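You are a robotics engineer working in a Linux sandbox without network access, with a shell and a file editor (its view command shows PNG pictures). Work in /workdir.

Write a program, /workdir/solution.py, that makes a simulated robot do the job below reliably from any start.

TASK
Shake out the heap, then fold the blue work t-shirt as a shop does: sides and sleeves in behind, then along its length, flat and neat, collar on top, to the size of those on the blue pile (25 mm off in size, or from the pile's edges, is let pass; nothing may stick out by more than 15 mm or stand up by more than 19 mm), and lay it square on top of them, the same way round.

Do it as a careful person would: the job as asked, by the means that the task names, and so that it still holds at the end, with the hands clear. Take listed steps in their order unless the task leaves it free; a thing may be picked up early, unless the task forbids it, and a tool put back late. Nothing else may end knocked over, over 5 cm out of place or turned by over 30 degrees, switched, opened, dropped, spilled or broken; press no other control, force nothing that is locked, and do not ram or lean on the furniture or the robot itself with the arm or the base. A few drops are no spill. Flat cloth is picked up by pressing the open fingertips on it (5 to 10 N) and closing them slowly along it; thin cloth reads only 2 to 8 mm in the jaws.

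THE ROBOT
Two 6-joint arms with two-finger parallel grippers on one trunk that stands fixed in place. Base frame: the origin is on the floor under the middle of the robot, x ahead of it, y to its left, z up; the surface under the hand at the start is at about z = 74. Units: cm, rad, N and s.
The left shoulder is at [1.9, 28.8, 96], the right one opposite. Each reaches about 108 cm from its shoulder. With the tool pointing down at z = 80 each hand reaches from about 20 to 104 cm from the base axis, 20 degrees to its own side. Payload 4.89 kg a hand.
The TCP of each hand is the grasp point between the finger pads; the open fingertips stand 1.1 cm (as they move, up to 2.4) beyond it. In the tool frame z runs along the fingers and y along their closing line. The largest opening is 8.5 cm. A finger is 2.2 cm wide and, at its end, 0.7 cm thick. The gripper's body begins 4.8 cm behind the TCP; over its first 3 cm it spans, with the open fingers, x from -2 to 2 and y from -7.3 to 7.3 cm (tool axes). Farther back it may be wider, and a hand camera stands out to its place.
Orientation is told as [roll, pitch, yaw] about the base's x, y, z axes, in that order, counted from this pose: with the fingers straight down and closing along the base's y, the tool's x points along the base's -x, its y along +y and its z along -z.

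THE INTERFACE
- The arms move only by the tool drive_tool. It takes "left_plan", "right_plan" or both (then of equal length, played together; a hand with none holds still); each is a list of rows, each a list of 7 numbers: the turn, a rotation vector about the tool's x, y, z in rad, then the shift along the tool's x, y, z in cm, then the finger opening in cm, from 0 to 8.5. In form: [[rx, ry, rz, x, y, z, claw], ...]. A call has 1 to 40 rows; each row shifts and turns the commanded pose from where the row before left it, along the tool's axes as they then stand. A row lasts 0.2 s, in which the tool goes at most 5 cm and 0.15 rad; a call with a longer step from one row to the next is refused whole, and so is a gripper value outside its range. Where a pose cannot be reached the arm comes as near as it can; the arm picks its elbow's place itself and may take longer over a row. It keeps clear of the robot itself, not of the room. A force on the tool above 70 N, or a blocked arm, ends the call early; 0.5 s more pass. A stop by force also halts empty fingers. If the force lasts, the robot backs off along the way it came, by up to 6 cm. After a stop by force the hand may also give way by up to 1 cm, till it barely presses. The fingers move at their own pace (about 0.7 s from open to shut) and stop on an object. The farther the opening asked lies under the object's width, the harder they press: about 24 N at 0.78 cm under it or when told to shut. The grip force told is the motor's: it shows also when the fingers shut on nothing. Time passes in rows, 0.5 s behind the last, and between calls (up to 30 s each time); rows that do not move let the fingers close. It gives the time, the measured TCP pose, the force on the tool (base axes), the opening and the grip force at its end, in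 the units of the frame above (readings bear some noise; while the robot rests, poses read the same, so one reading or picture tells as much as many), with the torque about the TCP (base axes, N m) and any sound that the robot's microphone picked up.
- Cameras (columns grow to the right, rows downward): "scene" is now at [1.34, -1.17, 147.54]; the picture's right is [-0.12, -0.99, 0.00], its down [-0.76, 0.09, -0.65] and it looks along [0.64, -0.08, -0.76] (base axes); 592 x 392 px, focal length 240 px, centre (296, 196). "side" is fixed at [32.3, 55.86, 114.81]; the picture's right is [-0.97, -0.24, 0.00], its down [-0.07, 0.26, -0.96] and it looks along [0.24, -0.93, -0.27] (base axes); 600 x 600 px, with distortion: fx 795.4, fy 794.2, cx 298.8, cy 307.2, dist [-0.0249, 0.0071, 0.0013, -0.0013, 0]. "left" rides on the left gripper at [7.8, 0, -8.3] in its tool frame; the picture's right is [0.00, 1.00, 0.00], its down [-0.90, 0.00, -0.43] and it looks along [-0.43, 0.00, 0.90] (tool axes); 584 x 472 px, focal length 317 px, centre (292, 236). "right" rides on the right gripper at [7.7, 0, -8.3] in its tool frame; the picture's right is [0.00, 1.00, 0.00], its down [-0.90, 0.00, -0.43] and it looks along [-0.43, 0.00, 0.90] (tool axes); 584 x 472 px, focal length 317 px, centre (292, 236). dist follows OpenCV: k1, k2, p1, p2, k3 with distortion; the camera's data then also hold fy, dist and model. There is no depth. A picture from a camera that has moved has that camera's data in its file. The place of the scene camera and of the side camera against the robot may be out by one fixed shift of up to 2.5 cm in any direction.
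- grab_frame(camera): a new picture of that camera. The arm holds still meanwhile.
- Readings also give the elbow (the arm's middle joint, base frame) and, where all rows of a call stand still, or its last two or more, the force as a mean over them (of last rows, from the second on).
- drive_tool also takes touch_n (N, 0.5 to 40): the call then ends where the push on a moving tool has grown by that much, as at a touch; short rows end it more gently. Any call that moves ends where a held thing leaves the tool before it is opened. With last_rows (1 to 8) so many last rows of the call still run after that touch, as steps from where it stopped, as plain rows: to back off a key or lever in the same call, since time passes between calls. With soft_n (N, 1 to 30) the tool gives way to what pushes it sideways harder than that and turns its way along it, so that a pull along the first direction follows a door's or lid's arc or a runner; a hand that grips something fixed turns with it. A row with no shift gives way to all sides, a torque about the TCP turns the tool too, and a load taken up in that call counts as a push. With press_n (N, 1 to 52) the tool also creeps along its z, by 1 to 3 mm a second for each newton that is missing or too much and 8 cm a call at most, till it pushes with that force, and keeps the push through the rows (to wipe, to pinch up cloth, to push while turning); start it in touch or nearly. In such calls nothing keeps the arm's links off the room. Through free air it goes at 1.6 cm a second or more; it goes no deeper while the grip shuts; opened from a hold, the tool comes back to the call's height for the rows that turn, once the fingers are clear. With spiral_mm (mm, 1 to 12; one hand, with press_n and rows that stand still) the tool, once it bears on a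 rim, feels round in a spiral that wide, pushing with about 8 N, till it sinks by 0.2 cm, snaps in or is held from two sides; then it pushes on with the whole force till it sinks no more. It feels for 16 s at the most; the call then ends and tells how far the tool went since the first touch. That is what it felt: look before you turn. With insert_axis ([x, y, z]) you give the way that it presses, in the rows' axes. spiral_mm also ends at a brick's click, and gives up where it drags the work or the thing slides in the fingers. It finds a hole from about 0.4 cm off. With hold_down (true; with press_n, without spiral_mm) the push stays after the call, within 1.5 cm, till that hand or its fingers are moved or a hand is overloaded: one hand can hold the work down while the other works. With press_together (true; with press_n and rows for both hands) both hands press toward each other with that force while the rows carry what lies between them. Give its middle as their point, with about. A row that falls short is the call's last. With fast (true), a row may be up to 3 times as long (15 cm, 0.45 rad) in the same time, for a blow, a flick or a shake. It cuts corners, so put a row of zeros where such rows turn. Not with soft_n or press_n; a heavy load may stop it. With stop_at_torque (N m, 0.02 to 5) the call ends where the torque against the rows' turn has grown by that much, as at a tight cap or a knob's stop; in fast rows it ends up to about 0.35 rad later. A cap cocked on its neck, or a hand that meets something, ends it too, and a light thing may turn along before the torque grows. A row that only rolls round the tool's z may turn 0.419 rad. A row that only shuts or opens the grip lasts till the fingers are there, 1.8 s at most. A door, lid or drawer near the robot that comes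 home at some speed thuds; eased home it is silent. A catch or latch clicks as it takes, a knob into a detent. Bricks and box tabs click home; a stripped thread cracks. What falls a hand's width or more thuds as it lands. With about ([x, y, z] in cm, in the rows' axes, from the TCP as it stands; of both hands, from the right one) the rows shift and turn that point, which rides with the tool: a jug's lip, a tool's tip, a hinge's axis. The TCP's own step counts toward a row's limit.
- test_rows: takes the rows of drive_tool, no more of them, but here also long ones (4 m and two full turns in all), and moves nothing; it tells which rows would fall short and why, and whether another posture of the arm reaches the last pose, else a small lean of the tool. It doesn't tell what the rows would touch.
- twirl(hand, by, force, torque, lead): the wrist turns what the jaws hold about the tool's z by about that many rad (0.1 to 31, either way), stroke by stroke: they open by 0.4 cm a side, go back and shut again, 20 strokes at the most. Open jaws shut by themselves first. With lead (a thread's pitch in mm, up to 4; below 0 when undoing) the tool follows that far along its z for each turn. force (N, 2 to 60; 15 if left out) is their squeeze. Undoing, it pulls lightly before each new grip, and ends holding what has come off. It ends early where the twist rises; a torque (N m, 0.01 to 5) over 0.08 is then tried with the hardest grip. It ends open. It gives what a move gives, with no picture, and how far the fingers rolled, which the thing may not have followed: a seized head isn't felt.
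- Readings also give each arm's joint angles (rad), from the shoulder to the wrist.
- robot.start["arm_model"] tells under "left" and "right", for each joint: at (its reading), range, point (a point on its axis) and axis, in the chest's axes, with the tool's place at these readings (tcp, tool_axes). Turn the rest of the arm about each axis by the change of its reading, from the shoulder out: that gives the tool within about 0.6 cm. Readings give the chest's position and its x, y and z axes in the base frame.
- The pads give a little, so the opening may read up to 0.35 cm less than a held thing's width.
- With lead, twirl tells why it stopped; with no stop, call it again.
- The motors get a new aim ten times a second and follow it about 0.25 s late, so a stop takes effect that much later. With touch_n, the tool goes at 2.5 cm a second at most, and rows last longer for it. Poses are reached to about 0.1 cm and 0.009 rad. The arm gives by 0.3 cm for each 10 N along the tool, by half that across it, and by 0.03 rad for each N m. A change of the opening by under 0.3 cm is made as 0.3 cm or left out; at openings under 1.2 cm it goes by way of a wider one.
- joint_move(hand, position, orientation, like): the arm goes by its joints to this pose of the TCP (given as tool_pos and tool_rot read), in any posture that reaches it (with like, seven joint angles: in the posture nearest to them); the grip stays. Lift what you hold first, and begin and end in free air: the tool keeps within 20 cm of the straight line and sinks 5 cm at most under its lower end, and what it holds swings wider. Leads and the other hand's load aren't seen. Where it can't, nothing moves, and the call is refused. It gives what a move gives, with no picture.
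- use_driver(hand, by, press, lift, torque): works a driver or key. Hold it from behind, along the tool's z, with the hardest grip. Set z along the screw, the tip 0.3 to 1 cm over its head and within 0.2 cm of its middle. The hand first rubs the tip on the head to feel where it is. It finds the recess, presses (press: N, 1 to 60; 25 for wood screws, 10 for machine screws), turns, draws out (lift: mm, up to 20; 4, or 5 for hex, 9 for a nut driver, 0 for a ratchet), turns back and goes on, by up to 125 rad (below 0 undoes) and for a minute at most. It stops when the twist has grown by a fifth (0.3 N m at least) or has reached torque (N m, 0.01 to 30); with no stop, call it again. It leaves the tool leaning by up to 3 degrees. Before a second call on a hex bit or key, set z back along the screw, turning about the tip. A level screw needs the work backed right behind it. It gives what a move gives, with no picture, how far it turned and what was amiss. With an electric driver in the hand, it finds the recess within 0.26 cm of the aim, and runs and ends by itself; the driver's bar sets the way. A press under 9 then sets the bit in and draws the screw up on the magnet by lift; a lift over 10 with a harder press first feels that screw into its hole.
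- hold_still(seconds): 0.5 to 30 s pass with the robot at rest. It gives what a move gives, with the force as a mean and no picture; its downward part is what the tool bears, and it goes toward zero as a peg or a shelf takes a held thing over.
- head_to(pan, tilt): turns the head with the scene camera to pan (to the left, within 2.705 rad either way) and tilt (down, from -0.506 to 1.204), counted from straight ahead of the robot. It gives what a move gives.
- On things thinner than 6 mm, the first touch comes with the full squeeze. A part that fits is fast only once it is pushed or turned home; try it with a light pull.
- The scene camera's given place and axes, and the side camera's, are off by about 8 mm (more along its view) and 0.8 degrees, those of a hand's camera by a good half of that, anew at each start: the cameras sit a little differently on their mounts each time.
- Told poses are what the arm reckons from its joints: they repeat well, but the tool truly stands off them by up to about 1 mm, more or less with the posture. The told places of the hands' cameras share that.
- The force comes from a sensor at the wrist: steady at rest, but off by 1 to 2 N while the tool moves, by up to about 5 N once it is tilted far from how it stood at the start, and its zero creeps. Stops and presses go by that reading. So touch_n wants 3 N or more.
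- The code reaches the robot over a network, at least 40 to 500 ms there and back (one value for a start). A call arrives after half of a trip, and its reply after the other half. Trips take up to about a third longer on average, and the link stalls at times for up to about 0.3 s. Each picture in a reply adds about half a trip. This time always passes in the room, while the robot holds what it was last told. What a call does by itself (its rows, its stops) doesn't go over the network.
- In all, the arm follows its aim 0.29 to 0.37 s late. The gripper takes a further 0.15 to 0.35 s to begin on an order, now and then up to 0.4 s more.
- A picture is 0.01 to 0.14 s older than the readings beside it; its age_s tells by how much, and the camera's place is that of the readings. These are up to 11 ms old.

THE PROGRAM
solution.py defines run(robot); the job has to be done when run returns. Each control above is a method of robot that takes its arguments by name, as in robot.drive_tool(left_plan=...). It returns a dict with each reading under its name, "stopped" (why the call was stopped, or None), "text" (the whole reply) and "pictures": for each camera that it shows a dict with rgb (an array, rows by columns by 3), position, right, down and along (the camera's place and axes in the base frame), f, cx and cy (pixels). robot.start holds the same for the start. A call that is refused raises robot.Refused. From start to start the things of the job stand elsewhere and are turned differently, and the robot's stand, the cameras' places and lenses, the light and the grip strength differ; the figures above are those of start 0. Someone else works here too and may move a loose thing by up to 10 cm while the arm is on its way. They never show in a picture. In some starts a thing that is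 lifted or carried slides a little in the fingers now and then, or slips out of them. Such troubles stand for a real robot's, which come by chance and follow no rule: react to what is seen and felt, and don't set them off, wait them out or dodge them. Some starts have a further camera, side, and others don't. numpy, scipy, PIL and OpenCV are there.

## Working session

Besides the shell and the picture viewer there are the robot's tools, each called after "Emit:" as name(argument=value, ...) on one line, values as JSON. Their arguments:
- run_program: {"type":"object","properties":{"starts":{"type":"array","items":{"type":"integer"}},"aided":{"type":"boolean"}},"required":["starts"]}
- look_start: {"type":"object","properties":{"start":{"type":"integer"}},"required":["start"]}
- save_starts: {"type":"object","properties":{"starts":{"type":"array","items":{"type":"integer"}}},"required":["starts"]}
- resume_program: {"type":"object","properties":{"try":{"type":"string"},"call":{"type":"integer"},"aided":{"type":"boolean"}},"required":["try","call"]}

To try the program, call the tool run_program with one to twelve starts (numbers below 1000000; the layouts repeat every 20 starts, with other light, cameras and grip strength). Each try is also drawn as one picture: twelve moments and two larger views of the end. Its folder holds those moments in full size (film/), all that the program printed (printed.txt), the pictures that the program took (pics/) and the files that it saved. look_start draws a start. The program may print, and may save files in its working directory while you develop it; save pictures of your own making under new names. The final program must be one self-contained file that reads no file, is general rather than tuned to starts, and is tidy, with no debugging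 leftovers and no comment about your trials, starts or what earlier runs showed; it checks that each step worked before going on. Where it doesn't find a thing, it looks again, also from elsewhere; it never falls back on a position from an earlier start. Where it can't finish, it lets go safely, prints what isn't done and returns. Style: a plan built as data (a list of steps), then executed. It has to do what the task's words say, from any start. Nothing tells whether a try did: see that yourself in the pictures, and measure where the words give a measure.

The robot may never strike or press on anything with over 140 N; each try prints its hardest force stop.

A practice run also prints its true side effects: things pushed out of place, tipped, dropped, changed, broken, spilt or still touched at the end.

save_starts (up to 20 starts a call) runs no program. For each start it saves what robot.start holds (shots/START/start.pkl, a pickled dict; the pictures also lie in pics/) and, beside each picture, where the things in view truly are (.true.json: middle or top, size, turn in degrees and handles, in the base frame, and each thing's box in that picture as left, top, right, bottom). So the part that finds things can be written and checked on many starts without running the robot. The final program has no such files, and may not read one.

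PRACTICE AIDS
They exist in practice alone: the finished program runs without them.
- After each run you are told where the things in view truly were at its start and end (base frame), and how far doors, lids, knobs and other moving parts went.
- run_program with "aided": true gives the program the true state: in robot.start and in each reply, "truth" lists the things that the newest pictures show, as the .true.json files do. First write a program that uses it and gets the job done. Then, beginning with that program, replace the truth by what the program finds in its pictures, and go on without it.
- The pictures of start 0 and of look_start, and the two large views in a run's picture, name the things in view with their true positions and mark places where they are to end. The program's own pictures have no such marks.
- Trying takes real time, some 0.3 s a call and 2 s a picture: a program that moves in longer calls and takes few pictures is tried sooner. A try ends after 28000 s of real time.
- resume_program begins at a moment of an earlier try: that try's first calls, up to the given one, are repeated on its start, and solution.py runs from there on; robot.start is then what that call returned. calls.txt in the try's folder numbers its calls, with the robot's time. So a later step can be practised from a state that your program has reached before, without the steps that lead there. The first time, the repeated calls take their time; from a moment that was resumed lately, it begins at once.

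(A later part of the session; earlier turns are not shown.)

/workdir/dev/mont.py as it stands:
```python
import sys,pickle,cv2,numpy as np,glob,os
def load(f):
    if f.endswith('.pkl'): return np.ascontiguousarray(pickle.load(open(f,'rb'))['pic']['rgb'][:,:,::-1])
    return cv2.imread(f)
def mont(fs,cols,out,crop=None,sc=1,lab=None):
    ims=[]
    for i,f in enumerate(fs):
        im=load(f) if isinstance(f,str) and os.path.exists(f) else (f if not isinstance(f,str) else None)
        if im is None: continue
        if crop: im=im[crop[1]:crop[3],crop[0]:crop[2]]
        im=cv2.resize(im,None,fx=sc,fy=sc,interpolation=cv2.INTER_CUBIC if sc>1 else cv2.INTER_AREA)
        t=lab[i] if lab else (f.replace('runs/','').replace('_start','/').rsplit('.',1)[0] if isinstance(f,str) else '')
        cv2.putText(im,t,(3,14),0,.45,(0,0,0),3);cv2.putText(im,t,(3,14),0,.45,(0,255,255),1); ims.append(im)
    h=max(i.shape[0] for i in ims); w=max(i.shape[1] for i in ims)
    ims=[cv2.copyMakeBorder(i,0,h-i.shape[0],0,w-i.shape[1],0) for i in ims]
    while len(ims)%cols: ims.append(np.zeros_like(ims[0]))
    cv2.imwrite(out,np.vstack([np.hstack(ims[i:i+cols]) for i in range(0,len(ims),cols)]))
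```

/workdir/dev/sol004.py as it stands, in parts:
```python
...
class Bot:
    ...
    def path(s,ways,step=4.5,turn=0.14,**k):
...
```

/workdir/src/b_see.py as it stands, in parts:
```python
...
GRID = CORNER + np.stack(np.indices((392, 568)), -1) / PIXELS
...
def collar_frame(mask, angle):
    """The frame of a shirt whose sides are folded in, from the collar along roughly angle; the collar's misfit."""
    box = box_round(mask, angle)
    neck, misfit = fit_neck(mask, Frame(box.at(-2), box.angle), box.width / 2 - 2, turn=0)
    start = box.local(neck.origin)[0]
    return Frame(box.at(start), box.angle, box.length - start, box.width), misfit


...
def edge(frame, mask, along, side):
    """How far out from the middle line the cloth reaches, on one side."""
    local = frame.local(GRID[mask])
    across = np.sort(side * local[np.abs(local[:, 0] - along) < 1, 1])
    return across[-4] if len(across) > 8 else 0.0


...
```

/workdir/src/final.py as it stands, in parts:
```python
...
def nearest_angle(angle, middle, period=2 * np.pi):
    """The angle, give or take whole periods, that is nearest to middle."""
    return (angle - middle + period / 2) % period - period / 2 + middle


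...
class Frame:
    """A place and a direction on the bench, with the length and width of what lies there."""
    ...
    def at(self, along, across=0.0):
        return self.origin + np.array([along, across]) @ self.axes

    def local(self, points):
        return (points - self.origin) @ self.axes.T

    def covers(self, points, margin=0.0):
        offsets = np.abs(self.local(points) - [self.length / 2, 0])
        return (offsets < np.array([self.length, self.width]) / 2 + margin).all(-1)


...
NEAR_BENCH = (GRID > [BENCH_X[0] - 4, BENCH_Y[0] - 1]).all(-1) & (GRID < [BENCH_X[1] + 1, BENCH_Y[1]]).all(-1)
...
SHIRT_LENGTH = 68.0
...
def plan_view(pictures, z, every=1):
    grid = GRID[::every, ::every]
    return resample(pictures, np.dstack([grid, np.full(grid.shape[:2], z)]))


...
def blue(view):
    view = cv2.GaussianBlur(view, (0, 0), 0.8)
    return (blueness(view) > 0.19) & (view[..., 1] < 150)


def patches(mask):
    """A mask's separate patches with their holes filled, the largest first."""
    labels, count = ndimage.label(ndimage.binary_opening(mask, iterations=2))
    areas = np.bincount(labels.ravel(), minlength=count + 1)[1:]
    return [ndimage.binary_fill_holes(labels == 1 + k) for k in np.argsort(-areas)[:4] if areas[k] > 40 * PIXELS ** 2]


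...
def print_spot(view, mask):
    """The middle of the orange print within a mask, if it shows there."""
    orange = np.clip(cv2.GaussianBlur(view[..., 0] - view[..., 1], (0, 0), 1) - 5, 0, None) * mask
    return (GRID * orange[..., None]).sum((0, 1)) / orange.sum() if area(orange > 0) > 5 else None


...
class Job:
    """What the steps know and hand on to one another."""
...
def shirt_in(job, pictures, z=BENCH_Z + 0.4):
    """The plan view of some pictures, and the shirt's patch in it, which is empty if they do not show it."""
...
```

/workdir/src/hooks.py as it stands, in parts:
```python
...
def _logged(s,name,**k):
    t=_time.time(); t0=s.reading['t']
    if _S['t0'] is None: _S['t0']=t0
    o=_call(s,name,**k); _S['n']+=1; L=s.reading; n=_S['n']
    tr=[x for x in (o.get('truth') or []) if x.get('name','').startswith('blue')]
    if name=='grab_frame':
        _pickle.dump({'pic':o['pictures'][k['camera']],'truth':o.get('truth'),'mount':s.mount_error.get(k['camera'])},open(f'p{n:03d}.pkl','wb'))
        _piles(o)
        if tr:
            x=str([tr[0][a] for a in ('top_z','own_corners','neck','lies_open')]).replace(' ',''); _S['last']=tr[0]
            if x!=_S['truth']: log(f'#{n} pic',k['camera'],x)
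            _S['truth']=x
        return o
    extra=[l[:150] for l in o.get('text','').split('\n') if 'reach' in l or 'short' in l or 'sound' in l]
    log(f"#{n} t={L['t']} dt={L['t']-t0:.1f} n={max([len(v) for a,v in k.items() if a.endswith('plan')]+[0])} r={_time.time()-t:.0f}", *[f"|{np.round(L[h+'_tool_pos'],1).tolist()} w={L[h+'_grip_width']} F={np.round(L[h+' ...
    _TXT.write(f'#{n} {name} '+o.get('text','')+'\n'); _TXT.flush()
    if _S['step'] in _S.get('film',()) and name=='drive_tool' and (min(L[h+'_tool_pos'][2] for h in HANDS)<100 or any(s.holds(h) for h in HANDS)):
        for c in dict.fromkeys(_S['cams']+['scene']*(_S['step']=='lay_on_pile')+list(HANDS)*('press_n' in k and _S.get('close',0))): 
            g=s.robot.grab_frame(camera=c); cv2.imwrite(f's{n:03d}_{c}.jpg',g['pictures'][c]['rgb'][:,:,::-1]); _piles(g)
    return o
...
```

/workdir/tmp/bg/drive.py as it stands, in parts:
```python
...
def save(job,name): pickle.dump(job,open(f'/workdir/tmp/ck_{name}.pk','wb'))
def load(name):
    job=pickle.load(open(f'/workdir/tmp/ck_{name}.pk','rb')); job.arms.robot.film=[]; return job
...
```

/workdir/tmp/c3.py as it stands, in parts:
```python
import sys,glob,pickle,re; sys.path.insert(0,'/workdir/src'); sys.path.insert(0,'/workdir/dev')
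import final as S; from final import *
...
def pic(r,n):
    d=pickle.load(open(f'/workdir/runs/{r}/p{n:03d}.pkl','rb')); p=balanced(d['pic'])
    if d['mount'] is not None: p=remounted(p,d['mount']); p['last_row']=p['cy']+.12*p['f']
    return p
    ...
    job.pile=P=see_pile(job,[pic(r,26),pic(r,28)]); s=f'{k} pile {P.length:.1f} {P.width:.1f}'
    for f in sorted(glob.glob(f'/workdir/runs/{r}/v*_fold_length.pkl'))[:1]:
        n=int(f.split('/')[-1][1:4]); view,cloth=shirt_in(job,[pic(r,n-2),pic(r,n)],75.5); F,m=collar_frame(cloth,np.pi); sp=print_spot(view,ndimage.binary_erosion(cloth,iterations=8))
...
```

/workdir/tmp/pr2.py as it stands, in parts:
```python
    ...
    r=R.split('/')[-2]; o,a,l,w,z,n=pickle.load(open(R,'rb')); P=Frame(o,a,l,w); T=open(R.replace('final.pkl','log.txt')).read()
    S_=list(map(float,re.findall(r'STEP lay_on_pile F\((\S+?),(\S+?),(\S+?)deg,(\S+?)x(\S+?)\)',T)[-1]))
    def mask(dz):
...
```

View /workdir/tmp/a.png

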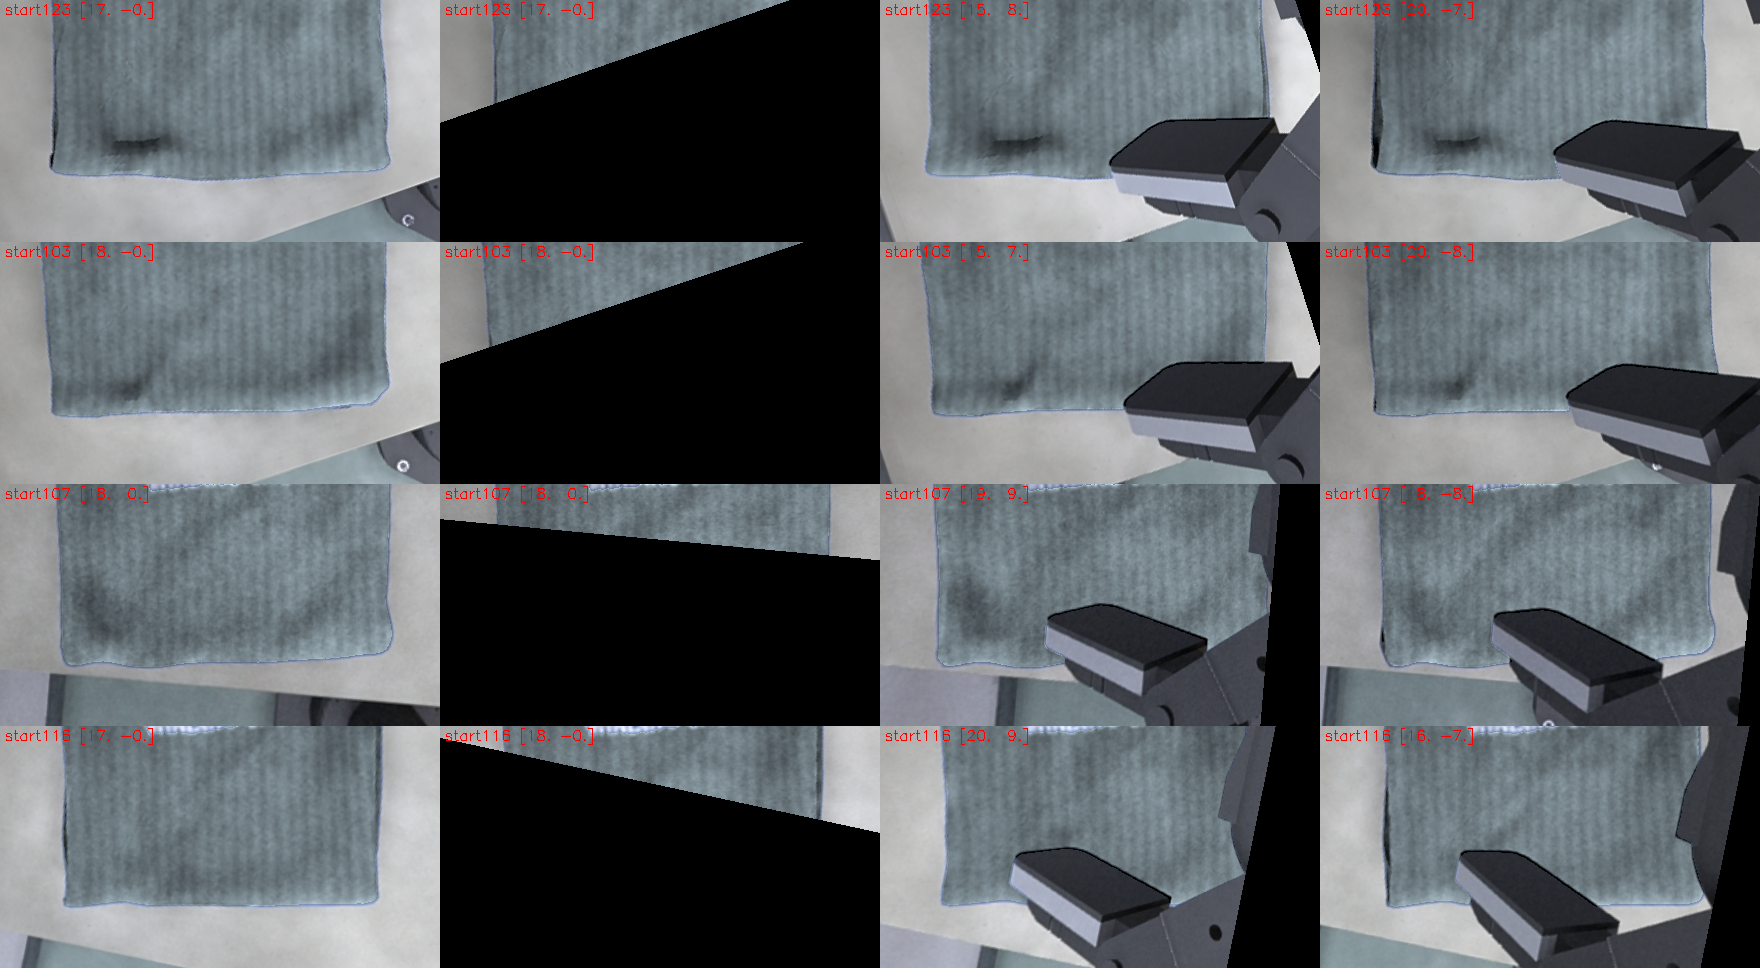

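```bash
cd /workdir; cat > tmp/z2.py <<'E'
import sys,glob,os,re; sys.path.insert(0,'/workdir/tmp'); sys.path.insert(0,'/workdir/dev')
from c3 import *
rows=[]
for R in sorted(glob.glob('/workdir/runs/02[234]_*/')):
    r=R.split('/')[-2]; L=open(R+'log.txt').read(); fs=sorted(glob.glob(R+'v*_fold_length.pkl'))
    if not fs: continue
    job=Job(None); job.pile_z=77.8
    P=list(map(float,re.findall(r'  pile F\((\S+?),(\S+?),(\S+?)deg,(\S+?)x(\S+?)\)',L)[-1])); job.pile=Frame(np.array(P[:2]),np.radians(P[2]),*P[3:])
    S_=list(map(float,re.findall(r'STEP fold_length F\((\S+?),(\S+?),(\S+?)deg,(\S+?)x(\S+?)\)',L)[-1])); St=Frame(np.array(S_[:2]),np.radians(S_[2]),*S_[3:])
    n=int(fs[-1].split('/')[-1][1:4]); v,c=shirt_in(job,[pic(r,n-2),pic(r,n)],75.5); F,m=collar_frame(c,np.pi)
    e=lambda a,s:edge(St,c,a,s)
    top=pickle.load(open(R+f'p{n:03d}.pkl','rb'))['truth']; top=[t for t in top if t['name'].startswith('blue')][0]
    neck=St.local(np.array(top['neck'][:2])); hem=St.local(np.array(top['own_corners'])[:2,:2]); hem=hem[np.argsort(-hem[:,1])]
    end=St.local(GRID[c])[:,0]; a1,a0=end.max(),end.min()
    E=np.array([[e(a,s) for a in (a1-4.5,a1-11,a1-20,a0+4)] for s in (1,-1)])
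    rows.append(np.r_[neck[1],E[0],E[1]])
    print(r[:3],r[9:].ljust(4),'strip %5.1f w%.1f'%(S_[2],S_[4]),'neck',np.round(neck,1),'ends %.1f %.1f len %.1f'%(a0,a1,a1-a0),'L',np.round(E[0],1),'R',np.round(E[1],1),'mid',np.round((E[0]-E[1])/2,1),'hem x',np.round(hem[:,0],1),'top',top['top_z'])
rows=np.array(rows); print(np.nanmean(rows,0),np.nanstd(rows,0))
E
python tmp/z2.py; grep -n "def collar_frame" -A18 src/b_see.py; grep -n "def edge" -A10 src/b_see.py
```

```text
022 21   strip   4.3 w29.1 neck [64.1  1.9] ends 28.2 64.9 len 36.7 L [14.3 15.3 15.  15.4] R [13.8 14.  14.4 14.9] mid [0.3 0.6 0.3 0.3] hem x [55.9 56.1] top 78.2
022 23   strip   4.5 w29.1 neck [65.4 -1.1] ends 28.2 66.5 len 38.3 L [13.4 13.8 14.2 13.4] R [14.  15.3 15.9 16.4] mid [-0.3 -0.7 -0.8 -1.5] hem x [54.9 54.2] top 78.5
022 24   strip   4.0 w27.9 neck [64.2 -0.1] ends 29.3 65.1 len 35.8 L [13.8 14.4 14.8 15.4] R [13.4 13.4 13.3 13.4] mid [0.2 0.5 0.8 1. ] hem x [57.9 58. ] top 78.6
022 25   strip   4.9 w29.0 neck [64.8 -1.2] ends 28.8 66.0 len 37.2 L [13.1 13.9 13.9 14. ] R [14.  15.7 16.  16.4] mid [-0.5 -0.9 -1.  -1.2] hem x [56.6 57.2] top 78.0
022 27   strip  11.4 w29.4 neck [65.2 -0.2] ends 28.7 66.3 len 37.5 L [14.1 14.7 14.4 14.7] R [13.7 14.9 15.5 15.8] mid [ 0.2 -0.1 -0.5 -0.5] hem x [55.3 56.1] top 78.6
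022 28   strip  11.7 w28.6 neck [64.7  0.4] ends 29.7 65.9 len 36.2 L [13.6 14.5 14.9 15.7] R [13.5 14.5 14.8 14.6] mid [0.  0.  0.  0.6] hem x [57.2 57.4] top 78.1
022 29   strip   6.5 w28.4 neck [60.8  0.1] ends 35.2 68.7 len 33.5 L [16.6 17.  16.3 15. ] R [12.6 12.9 14.1 14.4] mid [2.  2.1 1.1 0.3] hem x [66.5 65.9] top 79.7
022 31   strip  -3.4 w28.4 neck [65.1 -0.5] ends 30.5 65.6 len 35.1 L [13.6 14.  14.4 14.9] R [14.  14.1 14.4 14.3] mid [-0.2 -0.1 -0.   0.3] hem x [49.9 58.1] top 78.3
022 36   strip   5.2 w28.4 neck [64.6 -0.1] ends 28.6 65.6 len 37.0 L [14.  14.6 14.3 14.6] R [13.3 14.1 14.2 14.1] mid [0.3 0.2 0.1 0.2] hem x [56.8 57.2] top 78.7
022 38   strip   0.0 w28.8 neck [64.   0.9] ends 27.8 64.8 len 37.0 L [14.2 15.5 16.8 17.8] R [13.5 13.5 13.2 12.8] mid [0.4 1.  1.8 2.5] hem x [55.3 55. ] top 78.1
022 39   strip  -0.2 w29.2 neck [65.3  1.1] ends 29.5 66.1 len 36.5 L [14.  14.7 14.9 15.1] R [14.3 14.8 14.8 14.9] mid [-0.2 -0.1  0.   0.1] hem x [56.9 57.5] top 78.3
023 43   strip   3.2 w27.7 neck [65.2 -0.4] ends 28.8 65.8 len 37.0 L [13.3 13.9 14.7 15.1] R [13.3 13.9 13.9 13.7] mid [0.  0.  0.4 0.7] hem x [54.9 55.7] top 78.5
023 46   strip   1.4 w27.6 neck [65.3 -2. ] ends 28.0 66.2 len 38.3 L [12.6 13.3 13.5 14.3] R [13.4 14.8 14.8 14.4] mid [-0.4 -0.7 -0.7 -0.1] hem x [55.5 55.5] top 78.2
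023 49   strip   6.3 w25.9 neck [64.4  0.7] ends 28.6 65.0 len 36.4 L [12.9 14.1 14.4 15. ] R [12.  12.  12.1 12.5] mid [0.5 1.1 1.2 1.2] hem x [56.6 56.3] top 78.8
023 50   strip  10.5 w25.6 neck [65.5 -2.7] ends 28.6 66.0 len 37.4 L [11.4 11.7 12.  12.1] R [11.9 13.5 14.  14.3] mid [-0.3 -0.9 -1.  -1.1] hem x [55.7 56.4] top 79.0
023 51   strip   0.8 w28.0 neck [64.8 -0.5] ends 28.0 65.6 len 37.6 L [14.4 15.2 14.8 15.2] R [13.4 14.1 13.9 13.5] mid [0.5 0.6 0.4 0.9] hem x [55.7 55.1] top 78.4
023 52   strip   7.1 w27.6 neck [63.8  1.1] ends 29.8 65.5 len 35.6 L [13.4 14.2 14.7 14.4] R [12.8 13.4 13.8 14.5] mid [ 0.3  0.4  0.5 -0.1] hem x [58.2 59.9] top 78.2
023 55   strip   4.5 w27.4 neck [65.1  0.1] ends 29.1 66.1 len 37.0 L [13.2 13.4 13.6 14.1] R [12.5 14.4 14.5 14.5] mid [ 0.3 -0.5 -0.4 -0.2] hem x [57.4 56.4] top 78.2
023 57   strip   5.2 w27.8 neck [64.7  0.6] ends 29.5 65.8 len 36.3 L [12.6 13.9 14.  14.6] R [12.8 13.1 13.4 13.7] mid [-0.1  0.4  0.3  0.5] hem x [57.1 57.4] top 78.3
023 59   strip  -0.1 w27.6 neck [64.6 -1.1] ends 28.2 65.9 len 37.8 L [13.8 15.  15.5 16.2] R [14.2 14.8 14.  12.3] mid [-0.2  0.1  0.7  2. ] hem x [55.7 55.4] top 78.5
023 63   strip   3.7 w28.1 neck [64.6 -1.4] ends 28.3 65.3 len 37.0 L [14.4 15.  14.8 14.9] R [13.7 14.6 14.9 15.1] mid [ 0.3  0.2 -0.1 -0.1] hem x [54.6 56.7] top 78.9
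023 79   strip  -2.4 w26.9 neck [63.9  0.6] ends 30.1 65.1 len 34.9 L [13.3 13.9 14.2 14.7] R [13.5 13.5 13.1 12.8] mid [-0.1  0.2  0.5  1. ] hem x [59.9 58.9] top 78.5
024 101  strip  -2.4 w28.9 neck [65.3 -2.1] ends 29.2 66.0 len 36.8 L [14.3 14.3 14.4 13.9] R [15.5 16.3 16.6 16.4] mid [-0.6 -1.  -1.1 -1.3] hem x [56.1 56.5] top 78.2
024 102  strip   7.3 w27.8 neck [65.8  0.6] ends 30.7 66.2 len 35.5 L [13.5 14.9 15.7 15. ] R [13.  13.  13.5 14.2] mid [0.3 0.9 1.1 0.4] hem x [59.3 58.5] top 78.7
024 103  strip   5.3 w28.8 neck [65.8 -0.3] ends 28.5 66.7 len 38.3 L [15.8 16.1 16.4 16.5] R [13.9 14.1 14.4 14.1] mid [1.  1.  1.  1.2] hem x [55.3 56.5] top 79.1
024 104  strip   7.2 w28.7 neck [65.2  0.4] ends 29.4 65.8 len 36.4 L [14.6 15.4 15.5 15.8] R [14.1 14.5 14.3 14.2] mid [0.2 0.5 0.6 0.8] hem x [55.6 57. ] top 78.4
024 107  strip   8.4 w28.3 neck [65.1  0.2] ends 29.6 66.2 len 36.6 L [14.3 15.  15.6 16.2] R [13.6 14.2 14.2 13.6] mid [0.4 0.4 0.7 1.3] hem x [55.8 57.9] top 79.1
024 109  strip   5.7 w27.0 neck [67.1 -0.7] ends 30.5 67.2 len 36.7 L [13.  13.4 13.5 14.3] R [13.3 14.2 14.1 14.1] mid [-0.2 -0.4 -0.3  0.1] hem x [57.6 58.2] top 78.1
024 115  strip   4.9 w28.1 neck [64.7  0.7] ends 30.1 66.1 len 35.9 L [13.7 14.8 16.  16.8] R [13.  13.2 13.3 13.5] mid [0.4 0.8 1.3 1.7] hem x [57.2 57.3] top 78.1
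024 116  strip   5.8 w27.7 neck [65.2  0.7] ends 29.3 66.0 len 36.6 L [13.6 14.4 14.6 15.6] R [12.8 13.  13.1 13.4] mid [0.4 0.7 0.8 1.1] hem x [57.3 57.2] top 78.3
024 119  strip   0.1 w27.9 neck [64.   0.2] ends 28.5 65.6 len 37.0 L [14.2 15.8 16.3 17. ] R [14.3 14.  13.5 12.7] mid [-0.   0.9  1.4  2.2] hem x [56.2 53.9] top 78.0
024 123  strip   6.3 w28.9 neck [65.8  0.2] ends 28.8 66.8 len 38.0 L [13.8 14.4 14.9 15.9] R [13.3 13.8 14.3 15. ] mid [0.2 0.3 0.3 0.4] hem x [55.2 55.5] top 78.7
024 139  strip  -3.1 w27.4 neck [64.6 -1. ] ends 29.1 66.1 len 36.9 L [13.  15.7 15.9 16.2] R [13.6 13.7 13.9 13.6] mid [-0.3  1.   1.   1.3] hem x [57.4 54.9] top 78.4
[-0.14 13.75 14.55 14.82 15.15 13.45 14.03 14.19 14.19] [1.   0.91 0.95 0.97 1.09 0.7  0.85 0.91 1.05]
138:def collar_frame(mask, angle):
139-    """The frame of a shirt whose sides are folded in, from the collar along roughly angle; the collar's misfit."""
140-    box = box_round(mask, angle)
141-    neck, misfit = fit_neck(mask, Frame(box.at(-2), box.angle), box.width / 2 - 2, turn=0)
142-    start = box.local(neck.origin)[0]
143-    return Frame(box.at(start), box.angle, box.length - start, box.width), misfit
144-
145-
146-def print_spot(view, mask):
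147-    """The middle of the orange print within a mask, if it shows there."""
148-    orange = np.clip(cv2.GaussianBlur(view[..., 0] - view[..., 1], (0, 0), 1) - 5, 0, None) * mask
149-    return (GRID * orange[..., None]).sum((0, 1)) / orange.sum() if area(orange > 0) > 5 else None
150-
151-
152-def rib_directions(view, mask):
153-    """The knit's ribs run from collar to hem. Gives their direction, doubled, as a complex number up to 1."""
154-    def smooth(image, cm):
155-        return cv2.GaussianBlur(image.astype('f'), (0, 0), cm * PIXELS)
156-
199:def edge(frame, mask, along, side):
200-    """How far out from the middle line the cloth reaches, on one side."""
201-    local = frame.local(GRID[mask])
202-    across = np.sort(side * local[np.abs(local[:, 0] - along) < 1, 1])
203-    return across[-4] if len(across) > 8 else 0.0
204-
205-
206-def far_end(frame, mask, across, half_width=1.5):
207-    """How far along the cloth reaches, in one lane."""
208-    local = frame.local(GRID[mask])
209-    along = np.sort(local[np.abs(local[:, 1] - across) < half_width, 0])
```

```bash
cd /workdir; grep -n "goal = " tmp/c_job_023.py; sed -n '/STEP lay_on_pile/,/FINAL/p' runs/024_start139/log.txt | cut -c1-200; cat > tmp/z3.py <<'E'
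import sys,glob,os,re; sys.path.insert(0,'/workdir/tmp'); sys.path.insert(0,'/workdir/dev')
from c3 import *
rows=[]
for R in sorted(glob.glob('/workdir/runs/02[34]_*/final.pkl')):
    r=R.split('/')[-2]; o,a,l,w,z,n=pickle.load(open(R,'rb')); P=Frame(o,a,l,w); R=R[:-9]; L=open(R+'log.txt').read()
    if r=='023_start55': continue
    job=Job(None); job.pile_z=z; job.pile=P
    m=int(sorted(glob.glob(R+'v*_fold_length.pkl'))[-1].split('/')[-1][1:4]); v,c=shirt_in(job,[pic(r,m-2),pic(r,m)],75.5); F,_=collar_frame(c,np.pi)
    along=max(2*F.length-SHIRT_LENGTH,4.3)+6.2; side=edge(F,c,along,-1); turn=nearest_angle(a-F.angle,0)
    if r[:3]=='024': G=Frame(P.at((P.length-F.length)/2-.4+2.5*turn,1.5+1.5*turn),F.angle+.96*turn-.026)
    else: G=eval(os.environ['G'])
    v,ok=plan_view([pic(r,n-2),pic(r,n)],z+1.5); mk=[q for q in patches(blue(v)&ok&NEAR_BENCH) if (q&P.covers(GRID,-8)).any()][0]
    v,ok=plan_view([pic(r,n-2),pic(r,n)],z+3.6); s=print_spot(v,ok&P.covers(GRID,-4))
    off=[(edge(G,mk,al,1)-edge(G,mk,al,-1))/2 for al in (6,12,20,31)]
    v,c2=shirt_in(job,[pic(r,m-2),pic(r,m)],77.3); s0=F.local(print_spot(v,ndimage.binary_erosion(c,iterations=8)))
    e=[edge(F,c,al,-1) for al in (4,5,6)]
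    rows.append([turn,side-e[0],side-e[1],side-e[2],F.width,s0[1],side,np.mean(off[:2]),off[3],G.local(s)[1],G.local(s)[0]-s0[0]])
    print(r,np.round(rows[-1],2),'along %.1f'%along)
X=np.array(rows); np.save('/workdir/tmp/z3.npy',X)
for name,cols in (('turn',[0]),('turn,d4',[0,1]),('turn,d5',[0,2]),('turn,d6',[0,3]),('turn,print',[0,5]),('turn,d5,w',[0,2,4]),('turn,d5,print',[0,2,5])):
    A=np.c_[np.ones(len(X)),X[:,cols]]
    for j,t in ((7,'sh'),(8,'end'),(9,'print'),(10,'along')):
        b=np.linalg.lstsq(A,X[:,j],rcond=None)[0]; print(name,t,np.round(b,2),'res %.2f'%np.sqrt(((A@b-X[:,j])**2).sum()/(len(X)-A.shape[1])),end=' | ')
    print()
E
```

```text
246:    goal = job.pile.width / 2 + np.array(TUNE['goal'])
450:    goal = Frame(pile.at((pile.length - shirt.length) / 2 + TUNE['dx'], TUNE['dy']), nearest_angle(pile.angle, shirt.angle) - TUNE['turn'])
STEP lay_on_pile F(100.9,-5.2,176.4deg,36.5x29.7)
#128 t=300.3 dt=3.2 n=5 r=3 |[64.3,44.3,115.3] w=8.51 F=[1,0,0] |[38.1,-38.0,132.0] w=4.03 F=[0,0,0] 
#130 t=302.6 dt=2.3 n=2 r=2 |[68.9,44.6,118.0] w=8.51 F=[0,-1,0] |[38.0,-38.0,132.0] w=4.03 F=[0,0,0] 
  neck (F(77.7,39.1,162.0deg,0.0x0.0),0.46)
  collar (F(77.6,38.9,162.0deg,35.8x27.5),0.46) ((14.1,13.9),(13.8,13.8),(13.5,13.6),(13.0,13.4),(13.1,13.6))
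  pile F(77.6,38.9,162.0deg,35.8x27.5) 77.77
#132 t=305.5 dt=2.9 n=4 r=2 |[37.9,46.1,131.9] w=4.03 F=[0,0,1] |[38.0,-38.0,132.0] w=4.03 F=[0,0,1] 
  pinch (right) (([66.7,3.7],-1.63))
#133 t=308.3 dt=2.8 n=10 r=8 |[37.9,46.1,131.9] w=4.03 F=[0,0,0] |[66.7,3.4,77.4] w=5.03 F=[0,0,1] 
#134 t=310.9 dt=2.6 n=8 r=29 |[37.9,46.1,131.9] w=4.03 F=[0,0,0] |[66.8,3.5,77.0] w=0.78 F=[0,-2,8] 
#135 t=314.2 dt=3.3 n=13 r=43 |[90.7,10.2,77.4] w=5.03 F=[0,-1,1] |[66.8,3.5,77.0] w=0.78 F=[1,-1,8] 
#136 t=321.6 dt=7.4 n=9 r=100 |[90.5,7.8,77.3] w=0.7 F=[0,0,4] |[66.8,3.5,77.0] w=0.78 F=[1,-1,8] 
#137 t=328.0 dt=6.4 n=27 r=97 |[72.0,51.8,82.7] w=0.67 F=[0,0,1] |[47.2,53.3,81.7] w=0.63 F=[-2,-5,-1] 
#138 t=332.0 dt=4.0 n=13 r=41 |[72.7,54.0,95.0] w=3.51 F=[0,0,0] |[45.1,-0.0,110.0] w=3.55 F=[0,0,1] 
#139 t=337.6 dt=5.6 n=24 r=25 |[48.6,54.4,90.1] w=5.99 F=[0,1,0] |[45.1,0.0,110.0] w=3.55 F=[0,0,0] 
#140 t=339.7 dt=2.1 n=6 r=2 |[64.4,44.5,115.2] w=8.51 F=[1,0,0] |[37.9,-37.9,132.1] w=4.03 F=[0,0,0] 
#141 pic left [82.1,[[72.5,48.9,78.9],[65.0,37.9,78.5],[57.9,39.2,78.6],[59.3,46.8,78.9]],[74.4,36.0,78.1],0.31]
#142 t=342.0 dt=2.3 n=2 r=2 |[68.9,44.4,118.1] w=8.51 F=[0,0,0] |[38.0,-38.0,132.1] w=4.03 F=[0,0,1] 
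CHECK FAILED lay_on_pile the shirt juts out from the pile
FINAL F(77.6,38.9,162.0deg,35.8x27.5)
```

```bash
cd /workdir; grep -n "TUNE = " -A2 tmp/c_job_023.py; tail -n 3 runs/023_start43/solution.py; grep -h VARIANT runs/023_*/log.txt | sort | uniq -c
```

```text
4:TUNE = dict(first=(0.8, 0.0), goal=(-0.4, -0.5), short=9.4, turn=0.025, dy=1.45, dx=-0.4)
5-ONE_CORNER = 0.6                                # jaws wider than this hold more than one corner
6-LOFT = 0.8                                      # a freshly folded shirt looks this much larger than one on the pile
    except _Stop: pass
    except Exception: log('CRASH',_tb.format_exc()); raise
_S.update(cap=290,go_on=['evenly','size of'],profile=1,stop_at=('lay_on_pile',),by_start=[dict(pat=0),dict(pat=6)])
      4 VARIANT {'pat': 0}
      8 VARIANT {'pat': 6}
```

```bash
cd /workdir; G="Frame(P.at((P.length-F.length)/2-.4,1.45),nearest_angle(P.angle,F.angle)-.025)" python tmp/z3.py
```

```text
023_start43 [-0.34  0.71  0.45  0.44 28.65  0.23 13.85  0.   -0.49 -0.66  1.98] along 12.3
023_start46 [-0.09  0.75  0.75  0.75 28.59  0.51 14.38 -2.07 -0.94 -1.24  0.91] along 13.8
023_start49 [ 0.1   1.19  1.1   1.   26.75  0.34 13.13 -1.37 -0.81 -0.82  1.44] along 11.2
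023_start50 [ 0.05  0.55  0.52  0.52 26.14  0.55 12.9  -0.98 -0.3   0.35  1.89] along 12.9
023_start51 [-0.09  0.91  0.67  0.68 28.9  -0.36 14.96 -1.18 -0.73 -1.76  1.74] along 13.9
023_start52 [-0.18  0.92  0.49  0.42 28.61  0.58 13.64 -1.63 -0.74 -1.4   0.49] along 10.5
023_start57 [-0.03  1.56  0.96  0.62 27.72 -0.45 13.53 -2.05 -0.78 -2.19 -0.25] along 10.5
023_start59 [-0.26  1.15  0.96  0.96 29.23 -0.59 14.89  0.27 -0.39 -0.1   1.96] along 13.8
023_start63 [-0.39  0.88  0.55  0.22 29.71  1.01 14.83 -1.54 -0.42 -0.74 -0.01] along 12.7
023_start79 [-0.24  0.52  0.08 -0.1  27.62 -1.08 13.81 -0.12 -0.56 -1.28  1.59] along 10.5
024_start101 [ 0.11  0.12 -0.1  -0.09 30.68  0.59 15.08 -1.58 -0.67 -1.27  0.67] along 11.7
024_start102 [-0.18  1.53  1.34  0.38 29.04  0.75 13.72 -0.65 -0.7  -1.56  0.3 ] along 10.5
024_start103 [-0.41  0.91  0.64  0.54 30.63 -0.52 15.36 -1.02 -0.93 -1.89  0.69] along 14.2
024_start104 [ 0.14  0.63  0.54  0.59 29.84 -0.33 14.75 -1.85 -0.65 -2.16 -0.23] along 11.3
024_start107 [ 0.    0.32  0.23  0.21 29.61  0.53 14.65 -1.03 -0.34 -0.49  0.77] along 10.6
024_start109 [ 0.1   0.74  0.45  0.35 28.02  0.44 13.81 -0.83 -0.97 -1.59  0.82] along 12.1
024_start115 [ 0.06  1.06  0.77  0.49 29.72  0.88 13.82 -1.21 -1.15 -1.18  0.32] along 10.5
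024_start116 [ 0.11  0.97  0.62  0.5  28.33  1.31 13.62 -1.28 -0.74 -0.83  0.64] along 11.5
024_start119 [-0.27  1.27  1.15  1.12 29.77  0.55 14.99  0.16 -0.03 -0.05  1.66] along 11.1
024_start123 [-0.45  1.32  1.13  1.01 30.    0.22 14.41 -0.78 -0.59 -1.8   0.01] along 14.5
024_start139 [-0.25  2.8   2.63  2.61 29.73  2.54 14.72  0.96 -0.09  1.68  2.37] along 11.1
turn sh [-1.17 -1.96] res 0.73 | turn end [-0.68 -0.52] res 0.28 | turn print [-1.07 -0.59] res 0.94 | turn along [ 0.87 -0.58] res 0.81 | 
turn,d4 sh [-1.62 -1.5   0.5 ] res 0.70 | turn,d4 end [-0.76 -0.44  0.08] res 0.28 | turn,d4 print [-1.67  0.02  0.67] res 0.89 | turn,d4 along [ 0.69 -0.39  0.21] res 0.82 | 
turn,d5 sh [-1.55 -1.51  0.56] res 0.68 | turn,d5 end [-0.77 -0.41  0.13] res 0.27 | turn,d5 print [-1.62  0.07  0.83] res 0.84 | turn,d5 along [ 0.65 -0.31  0.34] res 0.81 | 
turn,d6 sh [-1.51 -1.56  0.62] res 0.66 | turn,d6 end [-0.78 -0.4   0.18] res 0.26 | turn,d6 print [-1.62  0.05  0.99] res 0.78 | turn,d6 along [ 0.55 -0.2   0.58] res 0.76 | 
turn,print sh [-1.27 -2.05  0.25] res 0.72 | turn,print end [-0.73 -0.55  0.11] res 0.27 | turn,print print [-1.37 -0.85  0.75] res 0.75 | turn,print along [ 0.82 -0.62  0.12] res 0.83 | 
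turn,d5,w sh [-0.23 -1.61  0.56 -0.05] res 0.70 | turn,d5,w end [-0.29 -0.45  0.13 -0.02] res 0.28 | turn,d5,w print [ 1.74 -0.19  0.82 -0.12] res 0.86 | turn,d5,w along [ 7.88 -0.87  0.33 -0.25] res 0.77 | 
turn,d5,print sh [-1.54 -1.55  0.53  0.03] res 0.70 | turn,d5,print end [-0.75 -0.5   0.06  0.09] res 0.28 | turn,d5,print print [-1.53 -0.56  0.31  0.62] res 0.76 | turn,d5,print along [ 0.64 -0.28  0.36 -0.03] res 0.83 | 
```

```bash
cd /workdir; cat src/a_head.py
```

```text
"""Shakes out a heaped t-shirt, folds it to the size of the pile beside it and lays it on that pile.

Lengths are in cm and angles in rad, in the robot's base frame. On a shirt, "along" counts from the
collar's points toward the hem and "across" from the middle line.
"""
from dataclasses import dataclass
from functools import partial
from itertools import combinations
from typing import Callable

import cv2
import numpy as np
from numpy.lib.stride_tricks import sliding_window_view
from scipy import ndimage, optimize
from scipy.spatial.transform import Rotation

HANDS = ('left', 'right')
SIDE = {'left': 1, 'right': -1}
OTHER = {'left': 'right', 'right': 'left'}
BENCH_Z = 74.0
BENCH_X = (33.0, 108.0)
BENCH_Y = (-54.0, 70.0)
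FINGERTIP = 2.4                                 # beyond the TCP, with the jaws shut
EMPTY = 0.12                                    # shut jaws that read less hold nothing


class Setback(Exception):
    """A step has not come off; the message says what was seen or felt."""


def expect(condition, otherwise):
    if not condition:
        raise Setback(otherwise)


def size(v):
    return np.linalg.norm(v, axis=-1)


def unit(v):
    return np.asarray(v, float) / max(size(v), 1e-9)


def heading(angle):
    return np.array([np.cos(angle), np.sin(angle)])


def angle_of(v):
    return float(np.arctan2(v[1], v[0]))


def left_of(v):
    return np.array([-v[1], v[0]])


def nearest_angle(angle, middle, period=2 * np.pi):
    """The angle, give or take whole periods, that is nearest to middle."""
    return (angle - middle + period / 2) % period - period / 2 + middle


@dataclass
class Frame:
    """A place and a direction on the bench, with the length and width of what lies there."""
    origin: np.ndarray
    angle: float
    length: float = 0.0
    width: float = 0.0

    @property
    def axes(self):
        return np.array([heading(self.angle), left_of(heading(self.angle))])

    @property
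    def middle(self):
        return self.at(self.length / 2)

    def at(self, along, across=0.0):
        return self.origin + np.array([along, across]) @ self.axes

    def local(self, points):
        return (points - self.origin) @ self.axes.T

    def covers(self, points, margin=0.0):
        offsets = np.abs(self.local(points) - [self.length / 2, 0])
        return (offsets < np.array([self.length, self.width]) / 2 + margin).all(-1)


# ---------------------------------------------------------------- moving

DOWN = np.diag([-1.0, 1.0, -1.0])


def tool_axes(yaw, lean):
    """Tool axes for fingers turned by yaw, then tipped toward the horizontal vector lean."""
    return (Rotation.from_rotvec([lean[1], -lean[0], 0]) * Rotation.from_rotvec([0, 0, yaw])).as_matrix() @ DOWN


def arm_base(hand):
    return np.array([6.0, 42.0 * SIDE[hand]])


def arm_plane(hand, point, lean=(0, 0)):
    """The direction of the upright plane that an arm bends in, and how far out in it the wrist is."""
    wrist = np.asarray(point[:2]) - 24.2 * np.sin(size(lean)) * unit(lean) - arm_base(hand)
    aside = np.arcsin(min(13.3 / size(wrist), 1))
    return angle_of(wrist) + SIDE[hand] * aside, size(wrist) * np.cos(aside)


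def stretch(hand, point, lean):
    """The distance from shoulder to wrist that a tool pose asks of an arm (81.7 cm is a straight arm)."""
    tilt = size(lean)
    direction, radius = arm_plane(hand, point, lean)
    tipped = np.arctan2(np.sin(tilt) * unit(lean) @ heading(direction), np.cos(tilt))
    return np.hypot(radius - 10 * np.cos(tipped), point[2] - 96 + 24.2 * np.cos(tilt) - 10 * np.sin(tipped))


def lean_for(hand, point, wish=(0, 0)):
    """The lean nearest to wish that has a point in reach and keeps the wrist off the trunk and the walls."""
    out = np.asarray(point[:2]) - arm_base(hand)
    lean = np.array(wish, float)
    lean -= unit(out) * max(lean @ unit(out) - np.arcsin(np.clip((size(out) - 34) / 24.2, 0, 1)), 0)
    aside = point[1] * SIDE[hand] - (49 if hand == 'left' else 38)
    lean[1] = SIDE[hand] * max(lean[1] * SIDE[hand], min(aside / 22, 0.8))
    if stretch(hand, point, lean) <= 78.5:
        return lean
    leans = np.linspace(lean, unit(out) * 1.2, 41)
    return leans[np.argmin([max(stretch(hand, point, lean), 78.5) for lean in leans])]


def middle_yaw(hand, point, lean):
    """The yaw at which an arm's last joint is in the middle of its range."""
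    tipped = Rotation.from_rotvec([lean[1], -lean[0], 0])
    normal = np.r_[left_of(heading(arm_plane(hand, point, lean)[0])), 0]
    return angle_of(np.cross(tipped.inv().apply(normal), [0, 0, 1]))


def within_reach(hand, point):
    """The point, drawn toward the arm's base as far as it must be."""
    out = np.r_[unit(np.asarray(point[:2]) - arm_base(hand)), 0]
    for _ in range(3):
        point = point - out * max(stretch(hand, point, lean_for(hand, point)) - 80.8, 0)
    return point


def room_for(points):
    """How much room is left with each hand at its point on the bench; below 0 if they cannot both get there."""
    lines = []
    for h in HANDS:
        lean = lean_for(h, [*points[h], BENCH_Z + 3])
        lines.append(np.linspace(arm_base(h), points[h] - 24.2 * np.sin(size(lean)) * unit(lean), 25))
    apart = size(lines[0][:, None] - lines[1][None]).min()
    return min(apart - 17, *(107 - size(points[h] - arm_base(h)) for h in HANDS))


def to(point=None, yaw=None, lean=None, claw=None, by=None):
    """One hand's aim. What is left out stays; at a new point the tool stands upright if it can."""
    return dict(point=point, yaw=yaw, lean=lean, claw=claw, by=by)


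def to_tips(lean):
    """The way from the TCP to the shut fingertips."""
    return FINGERTIP * tool_axes(0, lean)[:, 2]


def tips_at(point, z, lean=(0, 0), **aim):
    """The aim that puts the shut fingertips at a point."""
    return to(np.r_[point, z] - to_tips(lean), lean=lean, **aim)


def parked(hand):
    return to([38, 46 if hand == 'left' else -38, 132], 0, claw=4)


def each(hands=HANDS, **aim):
    return {h: to(**aim) for h in hands}


class Arms:
    """Turns lists of waypoints into drive_tool rows. A waypoint is a dict: hand -> to(...), and
    optionally 'step' (cm a row) and 'rows' (at least so many)."""

    def __init__(self, robot):
        self.robot, self.reading = robot, robot.start
        self.half_turn = {h: 0.0 for h in HANDS}
        self.mount_error = {camera: np.zeros(6) for camera in (*HANDS, 'scene')}
        self._take_stock()

    def _take_stock(self):
        """Takes the jaws' aim and the wrists' winding from the readings, as after a call that was cut short."""
        self.claw = {h: 0.0 if self.width(h) < 1.2 else min(self.width(h), 8.5) for h in HANDS}
        self.yaw = {h: middle_yaw(h, self.place(h), self.lean(h)) for h in HANDS}

    def call(self, control, **arguments):
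        reply = getattr(self.robot, control)(**arguments)
        if 'left_tool_pos' in reply:
            self.reading = reply
        return reply

    def picture(self, camera):
        return balanced(self.call('grab_frame', camera=camera)['pictures'][camera])

    def place(self, hand):
        return np.array(self.reading[hand + '_tool_pos'], float)

    def axes(self, hand):
        return Rotation.from_euler('xyz', self.reading[hand + '_tool_rot']).as_matrix() @ DOWN

    def tip(self, hand):
        return self.place(hand) + FINGERTIP * self.axes(hand)[:, 2]

    def width(self, hand):
        return self.reading[hand + '_grip_width']

    def holds(self, hand):
        return self.claw[hand] == 0 and self.width(hand) > EMPTY

    def span(self):
        return size(self.place('left') - self.place('right'))

    def lean(self, hand):
        fingers = self.axes(hand)[:, 2]
        return unit(fingers[:2]) * np.arccos(np.clip(-fingers[2], -1, 1))

    def state(self, hand):
        """x, y, z, yaw, lean x, lean y, claw."""
        lean = self.lean(hand)
        upright = Rotation.from_rotvec([-lean[1], lean[0], 0]).as_matrix() @ self.axes(hand)
        return np.r_[self.place(hand), nearest_angle(angle_of(-upright[:2, 0]), self.yaw[hand]), lean, self.claw[hand]]

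    def abreast(self, middle, z, span, angle=0.0, spin=np.pi / 2, inward=0.0, **way):
        """A waypoint for both hands, side by side across angle, with the fingers tipped inward. What they
        pinch trails behind them at spin 0, hangs at a quarter turn and lies ahead of them at a half turn."""
        line = Frame(np.asarray(middle, float), angle)
        return {**way, **{h: tips_at(line.at(0, SIDE[h] * span / 2), z - FINGERTIP, -SIDE[h] * inward * line.axes[1],
                                     yaw=angle - SIDE[h] * spin + self.half_turn[h]) for h in HANDS}}

    @staticmethod
    def _aim(hand, state, aim):
        state = state.copy()
        if aim['point'] is not None:
            state[:3], state[4:6] = aim['point'], 0
        if aim['by'] is not None:
            state[:3] += aim['by']
        for key, where in (('yaw', 3), ('lean', slice(4, 6)), ('claw', 6)):
            if aim[key] is not None:
                state[where] = aim[key]
        if aim['point'] is not None or (aim['by'] is not None and size(aim['by']) > 1):
            wish, tips = state[4:6].copy(), state[:3] + to_tips(state[4:6])
            for _ in range(3):                  # a lean that has to change turns about the fingertips
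                state[:3] = within_reach(hand, tips - to_tips(state[4:6]))
                state[4:6] = lean_for(hand, state[:3], wish)
            middle = middle_yaw(hand, state[:3], state[4:6])
            state[3] = np.clip(state[3], middle - 2.95, middle + 2.95)
        return state

    def _rows(self, hand, track):
        point, axes, rows = self.place(hand), self.axes(hand), []
        for state in track:
            new = tool_axes(state[3], state[4:6])
            row = np.r_[Rotation.from_matrix(axes.T @ new).as_rotvec(), axes.T @ (state[:3] - point), state[6]]
            rows.append(row.tolist())
            point, axes = state[:3], new
        self.yaw[hand], self.claw[hand] = track[-1][3], float(track[-1][6])
        return rows

    def withdrawn(self, hands=HANDS):
        """Waypoints that draw the hands out from under the shelf, each to its own side, and park them."""
        out = {h: [min(68 - self.place(h)[0], 0), SIDE[h] * max(10 - SIDE[h] * self.place(h)[1], 0), 2] for h in hands}
        return [{h: to(by=out[h]) for h in hands}, {h: parked(h) for h in hands}]

    def move(self, waypoints, ease=1, **options):
        """Plays the waypoints, in fast rows unless options are given. Each change of speed is spread over
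        ease rows, so that what hangs does not swing. Returns whether a touch ended it."""
        step, turn = (4.0, 0.12) if options else (11.0, 0.33)
        hands = [h for h in HANDS if any(h in way for way in waypoints)]
        now = {h: self.state(h) for h in hands}
        track = {h: [now[h]] * (ease - 1) for h in hands}
        for way in waypoints:
            aim = {h: self._aim(h, now[h], way.get(h, to())) for h in hands}
            changes = np.array([aim[h] - now[h] for h in hands])
            count = max(way.get('rows', 1), *size(changes[:, :3]) / way.get('step', step), *size(changes[:, 3:6]) / turn)
            for h in hands:
                states = np.linspace(now[h], aim[h], int(np.ceil(count - 1e-6)) + 1)[1:]
                states[:, 6] = aim[h][6]
                track[h] += list(states)
            now = aim
        track = {h: sliding_window_view(track[h] + [now[h]] * (ease - 1), ease, axis=0).mean(-1) for h in hands}
        for first in range(0, len(track[hands[0]]), 40):
            part = {h: track[h][first:first + 40] for h in hands}
            plans = {h + '_plan': self._rows(h, part[h]) for h in hands}
            stopped = self.call('drive_tool', **plans, **(options or dict(fast=True)))['stopped']
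            if stopped and 'touch_n' in options:
                return True
            if stopped or not (options or all(size(self.place(h) - part[h][-1][:3]) < 4 for h in hands)):
                self._take_stock()
                raise Setback(stopped or 'a hand has fallen short of its aim')
        return False
```

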